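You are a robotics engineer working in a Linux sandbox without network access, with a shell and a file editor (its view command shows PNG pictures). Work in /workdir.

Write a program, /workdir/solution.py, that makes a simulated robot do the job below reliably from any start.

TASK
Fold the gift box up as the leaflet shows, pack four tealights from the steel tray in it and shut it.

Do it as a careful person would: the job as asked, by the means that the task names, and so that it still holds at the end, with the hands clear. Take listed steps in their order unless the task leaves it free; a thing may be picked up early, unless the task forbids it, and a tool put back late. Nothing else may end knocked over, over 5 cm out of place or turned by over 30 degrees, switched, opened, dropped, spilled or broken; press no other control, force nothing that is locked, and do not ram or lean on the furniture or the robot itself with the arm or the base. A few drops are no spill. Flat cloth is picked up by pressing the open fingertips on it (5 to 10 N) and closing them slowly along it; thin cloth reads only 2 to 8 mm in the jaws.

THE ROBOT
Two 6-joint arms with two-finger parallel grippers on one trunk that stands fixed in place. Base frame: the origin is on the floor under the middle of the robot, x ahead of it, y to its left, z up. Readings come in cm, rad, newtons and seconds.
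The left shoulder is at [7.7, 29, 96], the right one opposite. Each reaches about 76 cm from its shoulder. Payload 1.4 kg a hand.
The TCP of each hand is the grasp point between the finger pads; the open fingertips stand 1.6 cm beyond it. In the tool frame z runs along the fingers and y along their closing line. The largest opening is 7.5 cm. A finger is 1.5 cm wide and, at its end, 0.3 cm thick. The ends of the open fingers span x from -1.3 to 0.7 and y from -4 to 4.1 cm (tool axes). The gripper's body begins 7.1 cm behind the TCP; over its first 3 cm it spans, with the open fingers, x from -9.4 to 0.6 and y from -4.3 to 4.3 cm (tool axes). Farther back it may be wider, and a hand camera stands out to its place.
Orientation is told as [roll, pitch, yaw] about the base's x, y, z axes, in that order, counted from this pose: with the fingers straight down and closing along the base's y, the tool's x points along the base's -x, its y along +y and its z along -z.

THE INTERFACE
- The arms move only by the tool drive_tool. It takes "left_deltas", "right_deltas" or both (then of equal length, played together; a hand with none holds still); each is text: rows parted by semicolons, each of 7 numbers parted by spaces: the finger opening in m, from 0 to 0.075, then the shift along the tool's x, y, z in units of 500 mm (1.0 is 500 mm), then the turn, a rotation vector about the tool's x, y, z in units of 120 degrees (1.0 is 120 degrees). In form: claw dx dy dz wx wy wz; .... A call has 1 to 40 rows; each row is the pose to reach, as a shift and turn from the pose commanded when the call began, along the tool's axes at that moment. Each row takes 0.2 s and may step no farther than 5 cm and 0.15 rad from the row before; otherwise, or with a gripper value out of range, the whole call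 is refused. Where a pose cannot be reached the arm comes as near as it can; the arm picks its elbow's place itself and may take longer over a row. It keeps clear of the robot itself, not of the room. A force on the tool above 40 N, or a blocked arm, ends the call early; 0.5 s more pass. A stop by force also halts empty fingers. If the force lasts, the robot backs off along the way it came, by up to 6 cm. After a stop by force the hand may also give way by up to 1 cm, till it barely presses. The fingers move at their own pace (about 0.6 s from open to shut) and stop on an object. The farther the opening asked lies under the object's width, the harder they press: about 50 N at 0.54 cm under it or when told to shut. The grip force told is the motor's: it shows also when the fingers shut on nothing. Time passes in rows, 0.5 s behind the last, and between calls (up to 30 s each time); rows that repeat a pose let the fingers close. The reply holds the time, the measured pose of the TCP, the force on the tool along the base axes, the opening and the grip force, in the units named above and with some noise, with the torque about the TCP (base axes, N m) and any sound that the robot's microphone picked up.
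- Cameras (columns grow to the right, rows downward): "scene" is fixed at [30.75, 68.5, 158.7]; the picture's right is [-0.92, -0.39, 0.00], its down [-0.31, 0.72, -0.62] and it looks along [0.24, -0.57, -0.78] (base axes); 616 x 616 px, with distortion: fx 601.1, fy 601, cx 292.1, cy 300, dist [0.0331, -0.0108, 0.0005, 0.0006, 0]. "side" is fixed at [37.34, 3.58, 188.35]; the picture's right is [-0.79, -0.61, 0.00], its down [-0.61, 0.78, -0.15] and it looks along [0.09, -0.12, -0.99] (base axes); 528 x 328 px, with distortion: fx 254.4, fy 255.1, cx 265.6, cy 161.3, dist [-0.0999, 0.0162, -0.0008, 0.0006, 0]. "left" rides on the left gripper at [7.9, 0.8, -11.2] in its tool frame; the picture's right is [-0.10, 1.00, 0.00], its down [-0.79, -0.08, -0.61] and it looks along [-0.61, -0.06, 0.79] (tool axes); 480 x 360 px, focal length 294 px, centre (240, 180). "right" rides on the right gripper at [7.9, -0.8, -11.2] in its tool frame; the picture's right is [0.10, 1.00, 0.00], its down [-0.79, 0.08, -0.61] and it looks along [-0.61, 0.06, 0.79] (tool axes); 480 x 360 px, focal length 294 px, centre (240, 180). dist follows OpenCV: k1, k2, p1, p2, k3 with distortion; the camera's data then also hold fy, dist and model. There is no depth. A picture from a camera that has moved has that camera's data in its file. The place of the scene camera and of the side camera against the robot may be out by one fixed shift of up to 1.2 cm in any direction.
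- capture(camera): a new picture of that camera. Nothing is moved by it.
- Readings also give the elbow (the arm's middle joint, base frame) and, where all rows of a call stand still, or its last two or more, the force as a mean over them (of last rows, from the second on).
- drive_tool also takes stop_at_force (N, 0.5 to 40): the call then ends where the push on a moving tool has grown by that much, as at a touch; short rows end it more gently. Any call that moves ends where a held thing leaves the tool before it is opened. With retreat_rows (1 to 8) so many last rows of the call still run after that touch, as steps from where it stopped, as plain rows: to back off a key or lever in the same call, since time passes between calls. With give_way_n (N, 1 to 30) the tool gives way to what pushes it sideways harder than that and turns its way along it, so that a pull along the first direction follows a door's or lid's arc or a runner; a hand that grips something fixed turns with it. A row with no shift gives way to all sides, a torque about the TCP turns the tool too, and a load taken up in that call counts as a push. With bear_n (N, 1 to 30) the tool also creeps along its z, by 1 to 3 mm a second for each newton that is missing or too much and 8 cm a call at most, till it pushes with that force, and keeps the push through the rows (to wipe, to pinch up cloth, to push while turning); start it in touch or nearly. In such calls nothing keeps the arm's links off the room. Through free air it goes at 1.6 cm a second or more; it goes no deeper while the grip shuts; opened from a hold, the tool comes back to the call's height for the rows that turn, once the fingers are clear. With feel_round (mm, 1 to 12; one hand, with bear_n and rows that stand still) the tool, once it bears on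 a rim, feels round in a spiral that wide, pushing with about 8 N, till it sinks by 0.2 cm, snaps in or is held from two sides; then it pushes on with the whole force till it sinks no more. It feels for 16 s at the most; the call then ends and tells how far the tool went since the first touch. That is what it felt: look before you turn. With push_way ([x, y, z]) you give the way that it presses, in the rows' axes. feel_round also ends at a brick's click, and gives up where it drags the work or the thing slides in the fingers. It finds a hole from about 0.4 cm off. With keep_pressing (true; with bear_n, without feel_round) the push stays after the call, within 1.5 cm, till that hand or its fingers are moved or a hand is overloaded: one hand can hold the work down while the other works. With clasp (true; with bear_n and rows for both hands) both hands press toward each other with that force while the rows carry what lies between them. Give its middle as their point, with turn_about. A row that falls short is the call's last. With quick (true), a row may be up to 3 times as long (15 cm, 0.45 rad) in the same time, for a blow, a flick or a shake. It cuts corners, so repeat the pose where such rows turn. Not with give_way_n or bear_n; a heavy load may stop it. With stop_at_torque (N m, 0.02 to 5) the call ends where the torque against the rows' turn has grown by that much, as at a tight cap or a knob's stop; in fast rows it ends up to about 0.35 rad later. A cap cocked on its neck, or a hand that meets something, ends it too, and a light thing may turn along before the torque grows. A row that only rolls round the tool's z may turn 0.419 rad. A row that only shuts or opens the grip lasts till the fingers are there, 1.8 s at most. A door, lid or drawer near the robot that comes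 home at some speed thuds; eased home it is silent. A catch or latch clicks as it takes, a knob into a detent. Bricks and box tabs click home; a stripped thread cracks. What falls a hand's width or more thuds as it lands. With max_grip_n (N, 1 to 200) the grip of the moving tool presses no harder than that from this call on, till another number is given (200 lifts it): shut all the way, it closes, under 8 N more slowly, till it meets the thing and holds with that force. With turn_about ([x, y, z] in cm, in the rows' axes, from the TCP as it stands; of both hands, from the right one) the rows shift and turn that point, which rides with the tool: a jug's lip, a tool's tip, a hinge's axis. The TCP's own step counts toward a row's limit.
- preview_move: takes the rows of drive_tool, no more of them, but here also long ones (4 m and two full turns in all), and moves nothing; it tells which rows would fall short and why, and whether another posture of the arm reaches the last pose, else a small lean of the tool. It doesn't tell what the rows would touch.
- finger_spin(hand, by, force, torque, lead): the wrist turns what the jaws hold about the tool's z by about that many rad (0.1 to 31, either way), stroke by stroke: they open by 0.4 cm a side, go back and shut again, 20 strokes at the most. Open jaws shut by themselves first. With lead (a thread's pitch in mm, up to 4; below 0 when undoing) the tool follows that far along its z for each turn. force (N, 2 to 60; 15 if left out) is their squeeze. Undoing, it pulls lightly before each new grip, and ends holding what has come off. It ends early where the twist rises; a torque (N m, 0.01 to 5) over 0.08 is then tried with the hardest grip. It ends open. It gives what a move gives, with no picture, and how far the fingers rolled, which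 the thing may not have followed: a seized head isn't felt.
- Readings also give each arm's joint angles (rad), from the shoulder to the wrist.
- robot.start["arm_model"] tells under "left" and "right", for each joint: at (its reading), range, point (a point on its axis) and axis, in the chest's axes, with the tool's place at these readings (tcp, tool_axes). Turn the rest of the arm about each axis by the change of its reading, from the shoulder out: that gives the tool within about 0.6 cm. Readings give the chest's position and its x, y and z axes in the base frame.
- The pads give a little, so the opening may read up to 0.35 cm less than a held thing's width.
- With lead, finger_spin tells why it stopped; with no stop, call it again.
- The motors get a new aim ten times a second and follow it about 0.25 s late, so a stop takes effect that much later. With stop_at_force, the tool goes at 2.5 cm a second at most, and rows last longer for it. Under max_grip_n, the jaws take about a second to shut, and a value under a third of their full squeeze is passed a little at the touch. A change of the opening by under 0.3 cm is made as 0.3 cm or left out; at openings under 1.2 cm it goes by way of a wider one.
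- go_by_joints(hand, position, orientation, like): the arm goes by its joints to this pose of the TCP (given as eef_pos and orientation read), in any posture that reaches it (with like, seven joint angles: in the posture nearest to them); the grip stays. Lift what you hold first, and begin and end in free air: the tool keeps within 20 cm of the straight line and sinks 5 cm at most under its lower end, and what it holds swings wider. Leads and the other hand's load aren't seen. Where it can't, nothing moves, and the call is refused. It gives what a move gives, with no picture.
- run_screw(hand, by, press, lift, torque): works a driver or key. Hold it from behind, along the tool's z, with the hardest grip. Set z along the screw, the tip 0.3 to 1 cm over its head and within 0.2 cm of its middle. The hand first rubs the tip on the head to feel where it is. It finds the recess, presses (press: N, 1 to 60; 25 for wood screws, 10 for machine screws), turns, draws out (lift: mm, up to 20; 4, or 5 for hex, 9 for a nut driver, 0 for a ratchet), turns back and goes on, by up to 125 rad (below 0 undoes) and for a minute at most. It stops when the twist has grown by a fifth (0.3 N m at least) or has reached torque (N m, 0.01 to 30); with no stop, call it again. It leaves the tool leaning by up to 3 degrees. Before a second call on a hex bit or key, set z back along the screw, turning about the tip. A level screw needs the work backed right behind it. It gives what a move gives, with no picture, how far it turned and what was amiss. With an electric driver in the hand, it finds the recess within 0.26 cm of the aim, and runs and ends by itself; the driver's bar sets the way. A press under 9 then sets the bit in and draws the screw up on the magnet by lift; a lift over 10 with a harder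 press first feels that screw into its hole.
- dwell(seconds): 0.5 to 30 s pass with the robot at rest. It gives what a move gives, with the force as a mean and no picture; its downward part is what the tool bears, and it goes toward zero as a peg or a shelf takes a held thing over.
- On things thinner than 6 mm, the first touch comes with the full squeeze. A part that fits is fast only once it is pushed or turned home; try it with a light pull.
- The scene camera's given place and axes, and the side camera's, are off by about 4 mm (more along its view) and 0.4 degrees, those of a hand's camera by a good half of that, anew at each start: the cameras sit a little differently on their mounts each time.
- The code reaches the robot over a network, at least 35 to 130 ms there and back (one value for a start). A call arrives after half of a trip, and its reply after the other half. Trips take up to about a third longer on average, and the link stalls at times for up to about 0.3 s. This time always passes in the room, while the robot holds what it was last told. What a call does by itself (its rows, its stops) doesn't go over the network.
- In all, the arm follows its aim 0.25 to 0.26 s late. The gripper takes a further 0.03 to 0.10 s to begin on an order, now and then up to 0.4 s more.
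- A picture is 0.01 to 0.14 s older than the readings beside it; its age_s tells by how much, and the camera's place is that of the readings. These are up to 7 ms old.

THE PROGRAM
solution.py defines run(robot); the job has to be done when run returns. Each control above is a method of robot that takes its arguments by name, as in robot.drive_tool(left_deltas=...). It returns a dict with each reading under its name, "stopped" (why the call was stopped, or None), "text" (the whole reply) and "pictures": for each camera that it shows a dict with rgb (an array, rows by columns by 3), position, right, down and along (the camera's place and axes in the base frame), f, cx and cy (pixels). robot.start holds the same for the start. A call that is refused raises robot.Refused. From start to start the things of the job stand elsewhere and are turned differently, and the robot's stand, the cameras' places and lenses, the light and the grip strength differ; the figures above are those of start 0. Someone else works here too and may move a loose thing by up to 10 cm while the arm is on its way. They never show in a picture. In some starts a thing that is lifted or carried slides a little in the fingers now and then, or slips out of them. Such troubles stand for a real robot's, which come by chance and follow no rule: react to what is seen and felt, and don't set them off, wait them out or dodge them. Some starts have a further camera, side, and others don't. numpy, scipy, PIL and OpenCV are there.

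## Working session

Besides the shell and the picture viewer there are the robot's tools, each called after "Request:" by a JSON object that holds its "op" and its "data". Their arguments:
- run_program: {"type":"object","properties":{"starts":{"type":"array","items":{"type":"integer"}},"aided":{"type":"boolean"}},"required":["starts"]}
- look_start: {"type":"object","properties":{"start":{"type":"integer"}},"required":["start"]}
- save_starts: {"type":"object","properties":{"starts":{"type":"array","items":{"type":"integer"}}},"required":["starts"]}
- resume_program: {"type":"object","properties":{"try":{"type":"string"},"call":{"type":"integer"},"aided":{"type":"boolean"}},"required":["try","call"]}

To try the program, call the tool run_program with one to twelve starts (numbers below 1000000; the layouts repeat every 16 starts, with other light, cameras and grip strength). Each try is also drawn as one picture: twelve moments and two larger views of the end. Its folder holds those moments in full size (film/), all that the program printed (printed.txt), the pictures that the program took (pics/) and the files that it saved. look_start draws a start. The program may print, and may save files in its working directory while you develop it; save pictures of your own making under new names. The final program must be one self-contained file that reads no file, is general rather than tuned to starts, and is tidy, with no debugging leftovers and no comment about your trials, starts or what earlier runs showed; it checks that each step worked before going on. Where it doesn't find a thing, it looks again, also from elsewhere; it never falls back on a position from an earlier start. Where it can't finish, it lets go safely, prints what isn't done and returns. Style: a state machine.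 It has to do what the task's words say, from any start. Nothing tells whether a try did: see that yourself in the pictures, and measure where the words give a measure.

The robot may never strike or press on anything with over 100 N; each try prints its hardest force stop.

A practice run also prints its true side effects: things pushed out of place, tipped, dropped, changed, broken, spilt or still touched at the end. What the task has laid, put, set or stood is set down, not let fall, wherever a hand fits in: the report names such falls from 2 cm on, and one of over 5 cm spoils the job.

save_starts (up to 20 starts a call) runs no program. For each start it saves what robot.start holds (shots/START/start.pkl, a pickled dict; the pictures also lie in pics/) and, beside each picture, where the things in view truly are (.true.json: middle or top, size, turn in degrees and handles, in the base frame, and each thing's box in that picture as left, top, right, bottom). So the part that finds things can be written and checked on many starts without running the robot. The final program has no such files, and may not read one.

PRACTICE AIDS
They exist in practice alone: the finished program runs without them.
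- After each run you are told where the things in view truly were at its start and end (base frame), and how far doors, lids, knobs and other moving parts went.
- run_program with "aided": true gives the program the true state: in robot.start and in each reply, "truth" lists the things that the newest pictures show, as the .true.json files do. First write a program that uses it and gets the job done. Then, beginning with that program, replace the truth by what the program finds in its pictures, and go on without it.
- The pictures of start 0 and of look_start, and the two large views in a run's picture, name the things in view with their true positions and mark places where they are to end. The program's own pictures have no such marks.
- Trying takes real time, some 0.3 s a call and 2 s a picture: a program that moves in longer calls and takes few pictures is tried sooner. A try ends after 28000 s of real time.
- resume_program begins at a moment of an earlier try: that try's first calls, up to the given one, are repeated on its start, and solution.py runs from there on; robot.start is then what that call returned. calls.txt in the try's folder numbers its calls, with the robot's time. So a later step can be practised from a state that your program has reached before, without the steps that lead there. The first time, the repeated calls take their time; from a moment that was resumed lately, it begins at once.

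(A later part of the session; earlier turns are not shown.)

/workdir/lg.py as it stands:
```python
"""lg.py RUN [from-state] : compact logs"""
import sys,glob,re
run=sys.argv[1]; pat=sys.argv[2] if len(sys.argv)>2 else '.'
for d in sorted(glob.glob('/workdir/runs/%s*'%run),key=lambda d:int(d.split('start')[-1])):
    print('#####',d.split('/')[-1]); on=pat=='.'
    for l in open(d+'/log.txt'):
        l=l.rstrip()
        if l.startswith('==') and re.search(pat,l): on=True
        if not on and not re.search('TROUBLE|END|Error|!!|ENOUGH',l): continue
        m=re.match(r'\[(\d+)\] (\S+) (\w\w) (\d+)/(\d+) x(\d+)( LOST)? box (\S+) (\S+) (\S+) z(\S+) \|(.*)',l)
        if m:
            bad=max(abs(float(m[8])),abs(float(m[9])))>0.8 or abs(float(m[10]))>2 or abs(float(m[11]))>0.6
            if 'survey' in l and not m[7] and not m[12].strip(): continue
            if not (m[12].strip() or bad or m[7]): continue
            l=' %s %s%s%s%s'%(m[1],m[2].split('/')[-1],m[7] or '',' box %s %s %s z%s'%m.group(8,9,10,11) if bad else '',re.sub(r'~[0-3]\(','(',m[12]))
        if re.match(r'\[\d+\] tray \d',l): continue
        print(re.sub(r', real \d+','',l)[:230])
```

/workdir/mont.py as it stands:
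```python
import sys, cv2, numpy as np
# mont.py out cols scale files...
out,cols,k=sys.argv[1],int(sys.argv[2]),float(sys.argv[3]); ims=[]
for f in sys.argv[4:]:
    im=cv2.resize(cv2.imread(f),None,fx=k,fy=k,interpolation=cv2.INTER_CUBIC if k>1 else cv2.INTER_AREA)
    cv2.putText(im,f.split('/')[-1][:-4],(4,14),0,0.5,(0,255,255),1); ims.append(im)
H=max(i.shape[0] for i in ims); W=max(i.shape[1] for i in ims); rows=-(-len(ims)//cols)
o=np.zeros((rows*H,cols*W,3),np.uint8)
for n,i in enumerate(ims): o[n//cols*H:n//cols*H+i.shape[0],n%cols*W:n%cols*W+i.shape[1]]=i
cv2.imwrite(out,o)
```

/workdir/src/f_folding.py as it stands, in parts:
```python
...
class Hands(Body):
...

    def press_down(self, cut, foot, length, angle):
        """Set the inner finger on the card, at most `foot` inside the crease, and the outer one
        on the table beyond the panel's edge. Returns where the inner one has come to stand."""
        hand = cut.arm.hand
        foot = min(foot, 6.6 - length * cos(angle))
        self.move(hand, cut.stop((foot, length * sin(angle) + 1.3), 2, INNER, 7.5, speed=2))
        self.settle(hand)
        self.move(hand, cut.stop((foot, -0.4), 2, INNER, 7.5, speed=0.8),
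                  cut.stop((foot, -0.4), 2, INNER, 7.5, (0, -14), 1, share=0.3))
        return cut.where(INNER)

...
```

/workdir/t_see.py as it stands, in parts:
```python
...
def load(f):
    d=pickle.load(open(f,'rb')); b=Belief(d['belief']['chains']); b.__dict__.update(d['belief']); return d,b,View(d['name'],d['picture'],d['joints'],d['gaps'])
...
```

```bash
cd /workdir && python lg.py 070
```

```text
##### 070_start0
== find_things (call 0, t 0)
 5 <genexpr> LOST box -1.2 -0.0 0 z0.2
== move_tray_aside (call 7, t 3)
== move_tray_aside (call 22, t 24)
== move_tray_aside (call 37, t 39)
== move_tray_aside (call 52, t 54)
ENOUGH in move_tray_aside
END move_tray_aside call 67 t 69 real 61 bk=-0 fr=-0 in=0 be-=0 fe-=-0 w-=0 s-=0 lid=0 fl=0 be+=0 fe+=-0 w+=0 s+=0 rim=-0 | 52.7 27.2 -170
##### 070_start2
== find_things (call 0, t 0)
== move_tray_aside (call 7, t 3)
== move_tray_aside (call 22, t 21)
== raise_first_side (call 25, t 23)
 28 fold_up box 1.0 0.1 0 z-0.2
 30 fold_up box 1.0 0.1 0 z-0.1
 36 fold_up box 0.9 0.0 1 z-0.1 s+=11(14)
 46 fold_up box 0.9 0.1 0 z-0.1 s+=21(21)
 54 fold_up box 1.0 0.1 0 z-0.1 s+=27(27)
 64 fold_up s+=35(36)
   [71] fold_up/pinch !! ['stopped in row 5 (left hand): the held thing left the tool']
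 74 fold_up s+=69(73)
   [80] fold_up/flatten !! ["left hand out of reach, approached as far as the arm can: row 2 (row 2: the arm would meet the robot's body; short by 0.8 cm and 0.017 rad)"]
TROUBLE Stopped out of reach in raise_first_side/raise_side/fold_up
   [82] let_go/rise !! ["left hand out of reach, approached as far as the arm can: row 1 (row 1: the arm would meet the robot's body; short by 0.9 cm and 0.035 rad)"]
TROUBLE Stopped out of reach in recover/let_go/rise
   [84] let_go/rise !! ["left hand out of reach, approached as far as the arm can: row 1 (row 1: the arm would meet the robot's body; short by 1.7 cm and 0.052 rad)"]
TROUBLE Stopped out of reach in recover/let_go/rise
END raise_first_side call 84 t 126 real 149 bk=0 fr=0 in=-0 be-=0 fe-=0 w-=0 s-=0 lid=0 fl=0 be+=1 fe+=1 w+=0 s+=89 rim=-0 | 26.0 17.4 0
##### 070_start5
== find_things (call 0, t 0)
== move_tray_aside (call 7, t 3)
== move_tray_aside (call 22, t 24)
== raise_first_side (call 25, t 26)
 28 fold_up box -1.9 -0.3 0 z0.3
 30 fold_up box -2.4 -0.2 0 z0.3
 37 fold_up box -2.7 -0.0 1 z0.2 s-=8(10)
 47 fold_up box -2.4 0.1 -0 z0.2 s-=12(12)
 55 fold_up box -2.4 0.1 -0 z0.2 s-=17(17)
 64 fold_up box -2.4 0.2 -0 z0.2 s-=22(22)
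   [71] fold_up/pinch !! ["left hand out of reach, approached as far as the arm can: row 2 (row 2: the arm would meet the robot's body; short by 0.3 cm and 0.017 rad)"]
TROUBLE Stopped out of reach in raise_first_side/raise_side/fold_up
   [73] let_go/rise !! ["left hand out of reach, approached as far as the arm can: row 1 (row 1: the arm would meet the robot's body; short by 0.4 cm and 0.017 rad)"]
TROUBLE Stopped out of reach in recover/let_go/rise
   [75] let_go/rise !! ["left hand out of reach, approached as far as the arm can: row 1 (row 1: the arm would meet the robot's body; short by 1.1 cm and 0.035 rad)"]
TROUBLE Stopped out of reach in recover/let_go/rise
END raise_first_side call 75 t 110 real 128 bk=0 fr=0 in=-0 be-=0 fe-=-0 w-=0 s-=26 lid=0 fl=0 be+=0 fe+=-0 w+=0 s+=0 rim=-0 | 24.8 34.9 -161
##### 070_start8
== find_things (call 0, t 0)
== move_tray_aside (call 7, t 3)
   [22] slide_tray/grip !! ["right hand out of reach, approached as far as the arm can: row 1 (row 1: the arm can't take that pose from this posture; short by 0.0 cm and 0.052 rad)"]
TROUBLE Stopped out of reach in move_tray_aside/slide_tray/grip
== move_tray_aside (call 24, t 26)
== raise_first_side (call 27, t 30)
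 47 fold_up s+=9(10)
 56 fold_up s+=19(19)
 65 fold_up s+=24(24)
 76 fold_up s+=34(32)
 100 fold_up s+=64(63)
 109 fold_up s+=76(76)
TROUBLE Failed the side+ does not stay up in raise_first_side/raise_side/fold_up
== raise_first_side (call 118, t 191)
 120 fold_up s+=2~8(81)*
 122 fold_up s+=83(81)
== bring_box (call 122, t 195)
 126 carry be+=-5(-0)
== bring_box (call 133, t 212)
== raise_second_side (call 133, t 212)
 135 fold_up box 1.0 -0.2 0 z0.2
 137 fold_up box 1.2 -0.3 0 z0.1
 150 fold_up box 0.9 -0.0 0 z0.2
 157 fold_up box 1.2 -0.1 0 z0.2
 172 fold_up box 1.3 -0.1 0 z0.2 s-=11(15)
 182 fold_up box 1.6 -0.2 0 z0.1 s-=17(15)
 191 fold_up box 1.7 -0.2 0 z0.1 s-=10(11)
 200 fold_up box 1.6 -0.1 -0 z0.1
TROUBLE Failed the box has left its place in raise_second_side/raise_side/fold_up
END raise_second_side call 200 t 338 real 369 bk=-0 fr=0 in=-0 be-=0 fe-=0 w-=0 s-=11 lid=-0 fl=0 be+=-0 fe+=-0 w+=0 s+=80 rim=-0 | 35.2 5.9 -168
```

```bash
cd /workdir && sed -n '/^\[2[89]\]/,/^\[81\]/p' runs/070_start2/trace.txt | cut -c1-120 | sed 's/press_down/pd/g'; echo; sed -n '/^\[8\]/,/^\[37\]/p' runs/070_start0/trace.txt | cut -c1-120; grep tray runs/070_start0/log.txt
```

```text
[29] 27 raise_side/fold_up l 8.9,-0.0,8.6 err -0.3,-0.0,0.1 g7.5 N0 |  | 32.5 18.7 6
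[31] 29 pinch/pd l 9.8,-0.0,1.2 err -0.2,-0.0,-0.0 g7.5 N0 |  | 32.5 18.7 6
[32] 31 pinch/pd l 10.3,-0.3,0.1 err 0.2,-0.3,0.6 g7.5 N0 |  | 32.5 18.7 6
[33] 33 fold_up/pinch l 9.9,-0.3,0.0 err -0.4,-0.3,0.0 g6.3 N7 |  | 32.7 18.7 6
[34] 37 fold_up/pinch l 8.7,-0.4,1.2 err -0.6,-0.4,-0.5 g4.0 N0 | s+=14 | 32.6 18.7 6
[35] 41 pinch/release l 9.2,-0.1,8.7 err 0.1,-0.1,0.2 g7.5 N0 |  | 32.5 18.7 6
[37] 43 pinch/pd l 9.7,0.0,2.0 err -0.3,0.0,-0.0 g7.5 N0 |  | 32.5 18.7 6
[38] 44 pd/settle l 10.2,-0.2,2.1 err 0.3,-0.2,0.0 g7.5 N0 |  | 32.5 18.7 6
[39] 45 pd/settle l 10.0,-0.1,2.1 err 0.0,-0.1,0.1 g7.5 N0 |  | 32.5 18.7 6
[40] 47 pinch/pd l 9.8,-0.2,-0.0 err -0.1,-0.2,0.5 g7.5 N0 |  | 32.5 18.7 6
[41] 49 fold_up/pinch l 9.5,-0.3,-0.0 err 0.1,-0.3,0.0 g6.6 N15 |  | 32.5 18.7 6
[42] 53 fold_up/pinch l 9.6,-0.5,0.8 err 0.3,-0.5,-0.1 g4.7 N4 | s+=29 | 31.8 18.6 5
[43] 55 fold_up/pinch l 8.9,-0.3,1.2 err 0.2,-0.3,-0.4 g4.4 N14 | s+=45 | 31.7 18.6 5
[44] 56 fold_up/pinch l 8.7,-0.3,1.4 err 0.1,-0.3,-0.4 g4.3 N11 | s+=49 | 31.6 18.5 5
[45] 60 pinch/release l 9.0,0.0,8.5 err -0.1,0.0,0.0 g7.5 N0 | s+=21 | 31.1 18.4 5
[47] 61 pinch/pd l 9.6,0.1,2.9 err -0.1,0.1,0.1 g7.5 N0 |  | 31.1 18.4 5
[48] 64 pinch/pd l 9.7,0.0,-0.0 err -0.0,0.0,0.5 g7.5 N0 |  | 31.1 18.4 5
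[49] 66 fold_up/pinch l 9.4,0.0,-0.0 err 0.1,0.0,-0.0 g6.4 N11 |  | 31.2 18.4 5
[50] 69 fold_up/pinch l 9.4,-0.2,0.7 err 0.3,-0.2,-0.1 g4.9 N5 | s+=40 | 30.8 18.3 4
[51] 71 fold_up/pinch l 8.6,-0.1,1.2 err 0.1,-0.1,-0.3 g4.1 N8 | s+=55 | 30.2 18.2 4
[52] 72 fold_up/pinch l 8.5,-0.1,1.4 err 0.2,-0.1,-0.3 g4.1 N14 | s+=58 | 30.2 18.2 4
[53] 76 pinch/release l 8.9,-0.1,8.5 err -0.2,-0.1,0.0 g7.5 N0 | s+=27 | 29.6 18.0 3
[55] 77 pinch/pd l 9.3,-0.0,3.3 err -0.3,-0.0,-0.0 g7.5 N0 |  | 29.6 18.0 3
[56] 78 pd/settle l 9.7,-0.1,3.2 err 0.1,-0.1,-0.1 g7.5 N0 |  | 29.6 18.0 3
[57] 80 pinch/pd l 9.4,-0.0,-0.1 err -0.2,-0.0,0.5 g7.5 N0 |  | 29.6 18.0 3
[58] 82 fold_up/pinch l 9.2,-0.1,0.0 err 0.2,-0.1,0.0 g6.4 N9 |  | 29.7 18.0 3
[59] 84 fold_up/pinch l 8.9,-0.2,0.8 err 0.2,-0.2,0.0 g5.8 N7 | s+=49 | 29.7 18.0 3
[60] 86 fold_up/pinch l 8.4,-0.2,1.1 err 0.2,-0.2,-0.3 g4.0 N15 | s+=59 | 28.5 18.0 2
[61] 88 fold_up/pinch l 8.0,-0.1,1.3 err 0.9,-0.1,0.2 g3.9 N13 | s+=68 | 28.5 18.0 2
[62] 89 fold_up/pinch l 7.9,-0.0,1.3 err 1.6,-0.0,0.8 g3.9 N12 | s+=70 | 28.5 18.0 2
[63] 92 pinch/release l 10.2,-0.4,8.7 err 1.1,-0.4,0.2 g7.5 N0 | s+=36 | 27.6 17.6 1
[65] 94 pinch/pd l 9.0,-0.0,3.9 err -0.2,-0.0,0.0 g7.5 N0 |  | 27.6 17.6 1
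[66] 97 pinch/pd l 9.0,0.0,-0.2 err -0.2,0.0,0.3 g7.5 N0 |  | 27.6 17.6 1
[67] 99 fold_up/pinch l 8.8,-0.1,-0.1 err 0.1,-0.1,0.0 g5.9 N6 | s+=49 | 27.8 17.6 2
[68] 101 fold_up/pinch l 8.0,-0.2,0.4 err -0.4,-0.2,-0.1 g4.3 N2 | s+=81 | 27.9 17.6 2
[69] 102 fold_up/pinch l 7.3,-0.1,0.8 err -0.4,-0.1,-0.3 g3.4 N0 | s+=103 | 27.9 17.6 2
[70] 104 fold_up/pinch l 6.4,0.1,0.6 err -0.5,0.1,-0.5 g2.0 N4 | s+=132 | 27.9 17.6 2
[71] 106 fold_up/pinch l 7.5,-0.2,1.0 err 1.6,-0.2,0.6 g1.1 N2 | be+=-1 fe+=-1 s+=126 | 27.8 17.6 2
[72] 108 fold_up/pinch l 6.4,0.2,0.4 err 0.6,0.2,0.0 g1.1 N1 | s+=128 | 27.1 17.7 0
[73] 112 pinch/release l 9.7,-0.1,8.0 err 0.6,-0.1,-0.5 g7.5 N0 | s+=73 | 26.3 17.4 0
[75] 114 flatten/pd l 6.4,0.5,5.1 err -0.9,0.5,-0.5 g7.5 N0 |  | 26.3 17.4 0
[76] 115 pd/settle l 7.2,-0.2,5.7 err -0.1,-0.2,0.0 g7.5 N0 |  | 26.3 17.4 0
[77] 116 pd/settle l 7.3,-0.0,5.7 err -0.0,-0.0,0.1 g7.5 N0 |  | 26.3 17.4 0
[78] 119 flatten/pd l 6.2,0.4,-0.1 err -1.1,0.4,0.4 g7.5 N0 |  | 26.2 17.5 0
[79] 122 fold_up/flatten l 4.1,0.7,1.0 err -0.4,0.7,-0.2 g4.6 N0 | s+=132 | 26.2 17.5 0
[80] 123 fold_up/flatten l 4.0,0.7,0.9 err 0.9,0.7,0.3 g3.5 N6 | be+=-12 fe+=-12 s+=142 | 26.1 17.4 0
[81] 124 recover/let_go l 4.7,0.7,1.4 err 0.7,0.0,0.5 g5.3 N0 | be+=1 fe+=1 s+=113 | 26.1 17.4 0

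[8] 8 park/swing go_by l 19.0,-18.6,24.6 err -1.5,-18.5,-4.1 g7.5 N0 |  | 52.7 27.2 -170
[9] 8 approach/swing go_by r 24.0,48.0,23.7 err -4.7,1.4,-4.1 g7.5 N0 |  | 52.7 27.2 -170
[10] 10 locate_tray/approach r 23.0,48.1,23.1 err -0.0,0.0,-0.1 g0.0 N39 |  | 52.7 27.2 -170
[12] 12 approach/swing go_by r 15.3,39.3,15.2 err -7.8,-8.8,-8.0 g0.0 N39 |  | 52.7 27.2 -170
[13] 12 slide_tray/approach r 15.4,39.4,15.7 err -0.1,-0.0,0.3 g0.0 N39 |  | 52.7 27.2 -170
[15] 14 move_tray_aside/slide_tray r 14.3,38.7,3.5 err 0.4,-0.0,0.1 g4.5 N0 |  | 52.7 27.2 -170
[16] 15 slide_tray/settle r 13.7,38.6,3.4 err -0.1,-0.1,0.0 g4.5 N0 |  | 52.7 27.2 -170
[17] 16 move_tray_aside/slide_tray r 13.7,38.7,0.9 err -0.2,-0.0,0.5 g4.5 N0 |  | 52.7 27.2 -170
[18] 18 slide_tray/grip r 13.6,38.7,0.7 err -0.3,-0.0,0.3 g0.0 N39 |  | 52.7 27.2 -170
[19] 20 move_tray_aside/slide_tray r 18.1,55.5,0.1 err -0.1,-0.0,-0.3 g0.0 N38 |  | 52.7 27.2 -170
[20] 21 slide_tray/settle r 18.4,55.5,0.3 err 0.2,-0.0,-0.1 g0.0 N39 |  | 52.7 27.2 -170
[21] 22 slide_tray/grip r 18.5,55.6,0.5 err 0.3,-0.0,0.1 g3.5 N0 |  | 52.7 27.2 -170
[22] 24 move_tray_aside/slide_tray r 17.8,55.6,10.4 err -0.4,0.0,0.0 g3.5 N0 |  | 52.7 27.2 -170
[23] 24 approach/swing go_by r 25.4,60.6,24.8 err 7.2,5.0,14.4 g3.5 N0 |  | 52.7 27.2 -170
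[24] 26 locate_tray/approach r 26.4,59.6,24.3 err 0.0,-0.1,0.0 g0.0 N34 |  | 52.7 27.2 -170
[26] 27 approach/swing go_by r 20.7,44.0,16.2 err -6.0,-15.8,-8.4 g0.0 N34 |  | 52.7 27.2 -170
[27] 28 slide_tray/approach r 20.4,44.7,15.6 err -0.0,0.0,0.2 g0.0 N34 |  | 52.7 27.2 -170
[29] 29 move_tray_aside/slide_tray r 18.2,43.6,3.5 err 0.4,0.1,0.1 g4.5 N0 |  | 52.7 27.2 -170
[30] 30 slide_tray/settle r 17.5,43.7,3.3 err -0.4,0.1,-0.1 g4.5 N0 |  | 52.7 27.2 -170
[31] 31 slide_tray/settle r 18.2,43.6,3.1 err 0.3,0.1,-0.3 g4.5 N0 |  | 52.7 27.2 -170
[32] 32 move_tray_aside/slide_tray r 17.8,43.7,0.7 err -0.0,0.1,0.3 g4.5 N0 |  | 52.7 27.2 -170
[33] 33 slide_tray/grip r 17.6,43.6,0.5 err -0.2,0.1,0.1 g0.0 N35 |  | 52.7 27.2 -170
[34] 35 move_tray_aside/slide_tray r 18.1,55.9,0.8 err -0.2,0.3,0.4 g0.0 N34 |  | 52.7 27.2 -170
[35] 36 slide_tray/settle r 18.2,55.7,0.4 err -0.0,0.0,-0.0 g0.0 N34 |  | 52.7 27.2 -170
[36] 37 slide_tray/grip r 18.2,55.5,0.4 err -0.1,-0.2,-0.0 g3.5 N0 |  | 52.7 27.2 -170
[37] 39 move_tray_aside/slide_tray r 18.3,55.7,10.2 err 0.1,0.1,-0.2 g3.5 N0 |  | 52.7 27.2 -170
== move_tray_aside (call 7, t 3, real 9)
[11] tray 49.0 -22.5 9 true ([49.0, -22.2], -171.0)
[14] tray 47.5 -22.0 9 true ([49.0, -22.2], -171.0)
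== move_tray_aside (call 22, t 24, real 25)
[25] tray 46.8 -27.5 21 true ([47.3, -26.8], -159.0)
[28] tray 46.3 -27.0 21 true ([47.3, -26.8], -159.0)
== move_tray_aside (call 37, t 39, real 38)
[40] tray 47.0 -27.5 21 true ([47.3, -26.9], -158.0)
[43] tray 46.5 -27.0 21 true ([47.3, -26.9], -158.0)
== move_tray_aside (call 52, t 54, real 49)
[55] tray 47.0 -27.4 21 true ([47.3, -26.9], -158.0)
[58] tray 46.5 -26.9 21 true ([47.3, -26.9], -158.0)
ENOUGH in move_tray_aside
END move_tray_aside call 67 t 69 real 61 bk=-0 fr=-0 in=0 be-=0 fe-=-0 w-=0 s-=0 lid=0 fl=0 be+=0 fe+=-0 w+=0 s+=0 rim=-0 | 52.7 27.2 -170
```

```bash
cd /workdir && sed -n '/^\[136\]/,/^\[181\]/p' runs/070_start8/trace.txt | cut -c1-120 | sed 's/press_down/pd/g' | grep -v release;  sed -n '/^\[33\]/,/^\[46\]/p' runs/070_start8/trace.txt | cut -c1-120 | sed 's/press_down/pd/g'| grep -v release; sed -n '/^\[101\]/,/^\[117\]/p' runs/070_start8/trace.txt | cut -c1-120 | sed 's/press_down/pd/g'; ls runs/070_start0/pics | tr '\n' ' ' | sed 's/[0-9]*_[a-z]*.json//g'; sed -n '/^def find_tray/,$p' src/c_pictures.py
```

```text
[136] 215 raise_side/fold_up l -8.9,-4.0,9.4 err 0.3,0.0,0.9 g7.5 N0 |  | 40.4 6.1 179
[138] 217 pinch/pd l -10.3,-4.0,2.0 err -0.2,0.1,0.9 g7.5 N0 |  | 40.4 6.1 179
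[139] 218 pd/settle l -10.1,-4.1,1.1 err 0.0,-0.1,-0.1 g7.5 N0 |  | 40.4 6.1 179
[140] 220 pinch/pd l -9.9,-3.9,-0.2 err 0.2,0.1,0.4 g7.5 N0 |  | 40.4 6.1 179
[141] 222 fold_up/pinch l -9.5,-4.0,-0.2 err 0.4,0.0,0.0 g6.5 N16 |  | 40.4 6.1 179
[142] 226 fold_up/pinch l -8.0,-3.9,0.8 err 1.0,0.1,-0.7 g4.1 N0 |  | 40.5 6.1 179
[145] 231 pinch/pd l -10.0,-4.2,1.3 err 0.1,-0.2,0.2 g7.3 N0 |  | 40.6 6.1 179
[146] 233 pinch/pd l -10.0,-3.9,-0.2 err 0.0,0.1,0.3 g7.3 N0 |  | 40.6 6.1 179
[147] 235 fold_up/pinch l -10.0,-3.9,-0.2 err 0.1,0.1,-0.0 g6.8 N8 |  | 40.6 6.1 179
[148] 239 fold_up/pinch l -8.6,-3.9,0.8 err 0.8,0.1,-0.6 g4.4 N0 | s-=1 | 40.6 6.1 179
[151] 244 pinch/pd l -9.8,-4.2,1.5 err 0.2,-0.1,0.3 g7.3 N0 |  | 40.6 6.1 179
[152] 245 pd/settle l -10.1,-4.0,1.0 err -0.0,-0.0,-0.2 g7.3 N0 |  | 40.6 6.1 179
[153] 247 pinch/pd l -10.0,-4.0,-0.2 err 0.1,-0.0,0.4 g7.2 N0 |  | 40.6 6.1 179
[154] 249 fold_up/pinch l -9.7,-4.0,-0.2 err 0.4,-0.0,0.0 g6.6 N15 |  | 40.6 6.1 179
[155] 254 fold_up/pinch l -8.3,-3.9,0.9 err 0.9,0.1,-0.6 g4.4 N0 | s-=4 | 40.8 6.1 179
[158] 259 pinch/pd l -9.7,-4.2,1.5 err 0.3,-0.2,0.3 g7.3 N0 |  | 40.8 6.1 179
[159] 260 pd/settle l -9.8,-4.2,0.8 err 0.2,-0.2,-0.4 g7.3 N0 |  | 40.8 6.1 179
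[160] 261 pd/settle l -10.0,-4.1,1.0 err 0.0,-0.0,-0.2 g7.3 N0 |  | 40.8 6.1 179
[161] 263 pinch/pd l -9.8,-4.1,-0.2 err 0.2,-0.1,0.4 g7.3 N0 |  | 40.8 6.1 179
[162] 265 fold_up/pinch l -9.5,-4.1,-0.2 err 0.5,-0.1,0.0 g6.6 N12 |  | 40.8 6.0 179
[163] 270 fold_up/pinch l -8.1,-4.0,0.8 err 0.8,-0.0,-0.6 g4.1 N0 |  | 40.8 6.0 179
[166] 275 pinch/pd l -10.3,-3.8,1.8 err -0.2,0.2,0.6 g7.5 N0 |  | 40.8 6.0 179
[167] 275 pd/settle l -10.2,-3.9,1.1 err -0.2,0.1,-0.1 g7.5 N0 |  | 40.8 6.0 179
[168] 278 pinch/pd l -9.9,-3.9,-0.2 err 0.1,0.1,0.4 g7.5 N0 |  | 40.8 6.0 179
[169] 280 fold_up/pinch l -9.8,-4.0,-0.3 err 0.1,-0.0,-0.1 g7.1 N10 | s-=7 | 40.8 6.0 179
[170] 283 fold_up/pinch l -9.1,-3.8,1.0 err 0.1,0.2,-0.4 g5.2 N0 | s-=15 | 40.1 5.9 180
[173] 289 pinch/pd l -9.6,-4.1,2.3 err 0.4,-0.1,0.2 g7.5 N0 |  | 40.1 5.8 180
[174] 290 pd/settle l -10.1,-3.7,2.1 err -0.1,0.3,0.0 g7.5 N0 |  | 40.1 5.8 180
[175] 290 pd/settle l -10.1,-3.8,2.2 err -0.1,0.2,0.1 g7.5 N0 |  | 40.1 5.8 180
[176] 293 pinch/pd l -9.9,-3.9,-0.2 err 0.0,0.1,0.3 g7.5 N0 |  | 40.1 5.8 180
[177] 295 fold_up/pinch l -9.4,-3.8,-0.3 err 0.1,0.2,-0.0 g6.3 N14 |  | 40.2 5.8 180
[178] 297 fold_up/pinch l -9.3,-3.7,0.5 err 0.0,0.3,-0.1 g5.0 N2 | s-=31 | 39.8 5.7 180
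[179] 300 fold_up/pinch l -8.0,-4.0,1.1 err 0.7,0.0,-0.3 g4.1 N0 | s-=15 | 38.6 5.8 -178
[180] 301 fold_up/pinch l -7.9,-4.0,1.2 err 0.7,0.0,-0.4 g3.8 N0 |  | 38.7 5.8 -178
[33] 36 pinch/pd l 10.4,-0.1,1.0 err 0.4,-0.1,-0.1 g7.5 N0 |  | 49.7 36.2 -156
[34] 37 pd/settle l 10.0,-0.0,1.0 err -0.0,-0.0,-0.2 g7.5 N0 |  | 49.7 36.2 -156
[35] 39 pinch/pd l 10.3,-0.1,0.0 err 0.2,-0.1,0.6 g7.5 N0 |  | 49.7 36.2 -156
[36] 41 fold_up/pinch l 10.7,-0.4,-0.1 err 0.4,-0.4,-0.1 g6.0 N10 |  | 49.3 36.1 -156
[37] 45 fold_up/pinch l 9.0,-0.4,1.3 err -1.1,-0.4,-0.2 g3.9 N0 | s+=3 | 49.3 36.1 -156
[40] 50 pinch/pd l 10.8,-0.3,1.0 err 0.8,-0.3,-0.2 g7.3 N0 |  | 49.0 36.0 -156
[41] 51 pd/settle l 9.8,0.0,1.1 err -0.3,0.0,-0.1 g7.3 N0 |  | 49.0 36.0 -156
[42] 52 pd/settle l 10.0,-0.0,1.1 err -0.0,-0.0,-0.0 g7.3 N0 |  | 49.0 36.0 -156
[43] 54 pinch/pd l 10.4,-0.2,-0.0 err 0.3,-0.2,0.5 g7.2 N0 |  | 49.0 36.0 -156
[44] 56 fold_up/pinch l 10.7,-0.3,-0.1 err 0.2,-0.3,-0.1 g5.8 N16 |  | 48.6 35.8 -155
[45] 60 fold_up/pinch l 9.7,-0.4,1.3 err -0.5,-0.4,-0.2 g3.7 N0 | s+=10 | 48.8 35.9 -156
[101] 157 flatten/pd l 7.8,-0.3,5.4 err 0.5,-0.3,-0.1 g7.5 N0 |  | 48.8 35.9 -156
[102] 158 pd/settle l 7.0,0.0,5.4 err -0.3,0.0,-0.0 g7.5 N0 |  | 48.8 35.9 -156
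[103] 159 pd/settle l 7.2,0.0,5.4 err -0.1,0.0,-0.0 g7.5 N0 |  | 48.8 35.9 -156
[104] 162 flatten/pd l 7.7,-0.2,-0.0 err 0.3,-0.2,0.5 g7.5 N0 |  | 48.8 35.9 -156
[105] 165 fold_up/flatten l 5.7,-0.4,1.1 err -0.1,-0.4,0.1 g4.0 N0 | s+=112 | 48.7 35.9 -156
[106] 166 fold_up/flatten l 5.9,-0.5,0.6 err 1.3,-0.5,0.2 g1.6 N7 | be+=-4 fe+=-4 s+=137 | 48.8 35.9 -156
[107] 168 flatten/wait dwell |  | 48.8 35.9 -156
[108] 172 flatten/release l 10.1,-0.1,8.8 err 0.9,-0.1,0.3 g7.3 N0 | be+=-1 fe+=-1 s+=76 | 48.8 35.9 -156
[110] 173 flatten/pd l 7.9,-0.1,5.6 err 0.6,-0.1,-0.2 g7.3 N0 |  | 48.8 35.9 -156
[111] 174 pd/settle l 7.1,0.1,5.8 err -0.2,0.1,-0.0 g7.3 N0 |  | 48.8 35.9 -156
[112] 177 flatten/pd l 7.7,-0.1,-0.1 err 0.4,-0.1,0.5 g7.2 N0 |  | 48.8 35.9 -156
[113] 180 fold_up/flatten l 5.5,-0.2,1.0 err -0.0,-0.2,0.1 g3.4 N0 | s+=120 | 48.7 35.9 -156
[114] 181 fold_up/flatten l 5.9,-0.3,0.6 err 1.3,-0.3,0.3 g1.7 N8 | be+=-5 fe+=-5 s+=138 | 48.7 35.9 -156
[115] 185 flatten/wait dwell | be+=-6 fe+=-6 | 48.7 35.9 -156
[116] 189 flatten/release l 10.3,0.0,8.7 err 1.2,0.0,0.2 g7.3 N0 | be+=-0 fe+=-0 s+=81 | 48.8 36.0 -156
[117] 190 recover/let_go l 9.4,0.0,8.7 err -0.9,0.0,-0.1 g7.3 N0 |  | 48.8 36.0 -156
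 000_left.png  000_right.png  000_scene.png  000_side.png  004_scene.png  005_side.png  006_left.png  007_right.png  012_right.png  015_right.png  029_right.png  032_right.png  046_right.png  050_right.png  064_right.png  067_right.png def find_tray(view, camera, near, table):
    """The pose of a rim of the tray's size, turned by under 45 degrees from `near`, or None."""
    tones, shown = view.chart(camera, level_grid(near[:2, 3], 28, table + TRAY_RIM))
    rough = cv2.morphologyEx(tones[..., 2], cv2.MORPH_GRADIENT, np.ones((2, 2), np.uint8))
    rough = np.minimum(rough / 0.3, 1)
    corners = np.array([(1, 1), (-1, 1), (-1, -1), (1, -1)])
    rim, outside, around = (stencil([corners * (np.array(TRAY_SIZE) / 2 + grown)], 16)
                            - stencil([corners * (np.array(TRAY_SIZE) / 2 + grown - 1)], 16)
                            for grown in (0.25, 1.75, 2.75))
    pattern = rim / rim.sum() - (outside + around) / (outside + around).sum()
    offset, turn, score = best_match([(rough * shown, pattern)], np.arange(0, 180, 3))
    turn += 90 * round((azimuth(near[:, 0]) - turn) / 90)
    found = pose(rz(turn), [*near[:2, 3] + offset, table + TRAY_FLOOR])
    return found if score > 0.33 else None
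```

```bash
cd /workdir && python mont.py v/m.png 2 1.0 runs/070_start0/pics/015_right.png runs/070_start0/pics/032_right.png; grep -n "TRAY" src/*.py | head -8; python - <<'E'
import json,glob
for s in (0,5,8):
    for t in json.load(open(glob.glob('/workdir/shots/%d/pics/*scene.true.json'%s)[0])) if glob.glob('/workdir/shots/%d/pics/*scene.true.json'%s) else []:
        if isinstance(t,dict) and 'tray' in t.get('name',''): print(t)
E
```

```text
src/c_pictures.py:187:TRAY_SIZE, TRAY_HALF, TRAY_RIM, TRAY_FLOOR, WAX = (17.0, 19.0), 9.0, 1.2, 0.4, 2.1
src/c_pictures.py:220:    tones, shown = view.chart(camera, level_grid(near[:2, 3], 28, table + TRAY_RIM))
src/c_pictures.py:224:    rim, outside, around = (stencil([corners * (np.array(TRAY_SIZE) / 2 + grown)], 16)
src/c_pictures.py:225:                            - stencil([corners * (np.array(TRAY_SIZE) / 2 + grown - 1)], 16)
src/c_pictures.py:230:    found = pose(rz(turn), [*near[:2, 3] + offset, table + TRAY_FLOOR])
src/g_packing.py:167:        grasps = [pose(rz(side)) @ pose(attitude(fin, lean), (TRAY_HALF - 0.3, 0, 0))
src/h_job.py:7:TRAY_ASIDE = -39.5  # the y at which the tray is clear of the blank
src/h_job.py:102:        aside = pose(rz(90 * round(azimuth(self.tray[:, 0]) / 90)), (np.clip(x, 39, 45), TRAY_ASIDE, z))
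```

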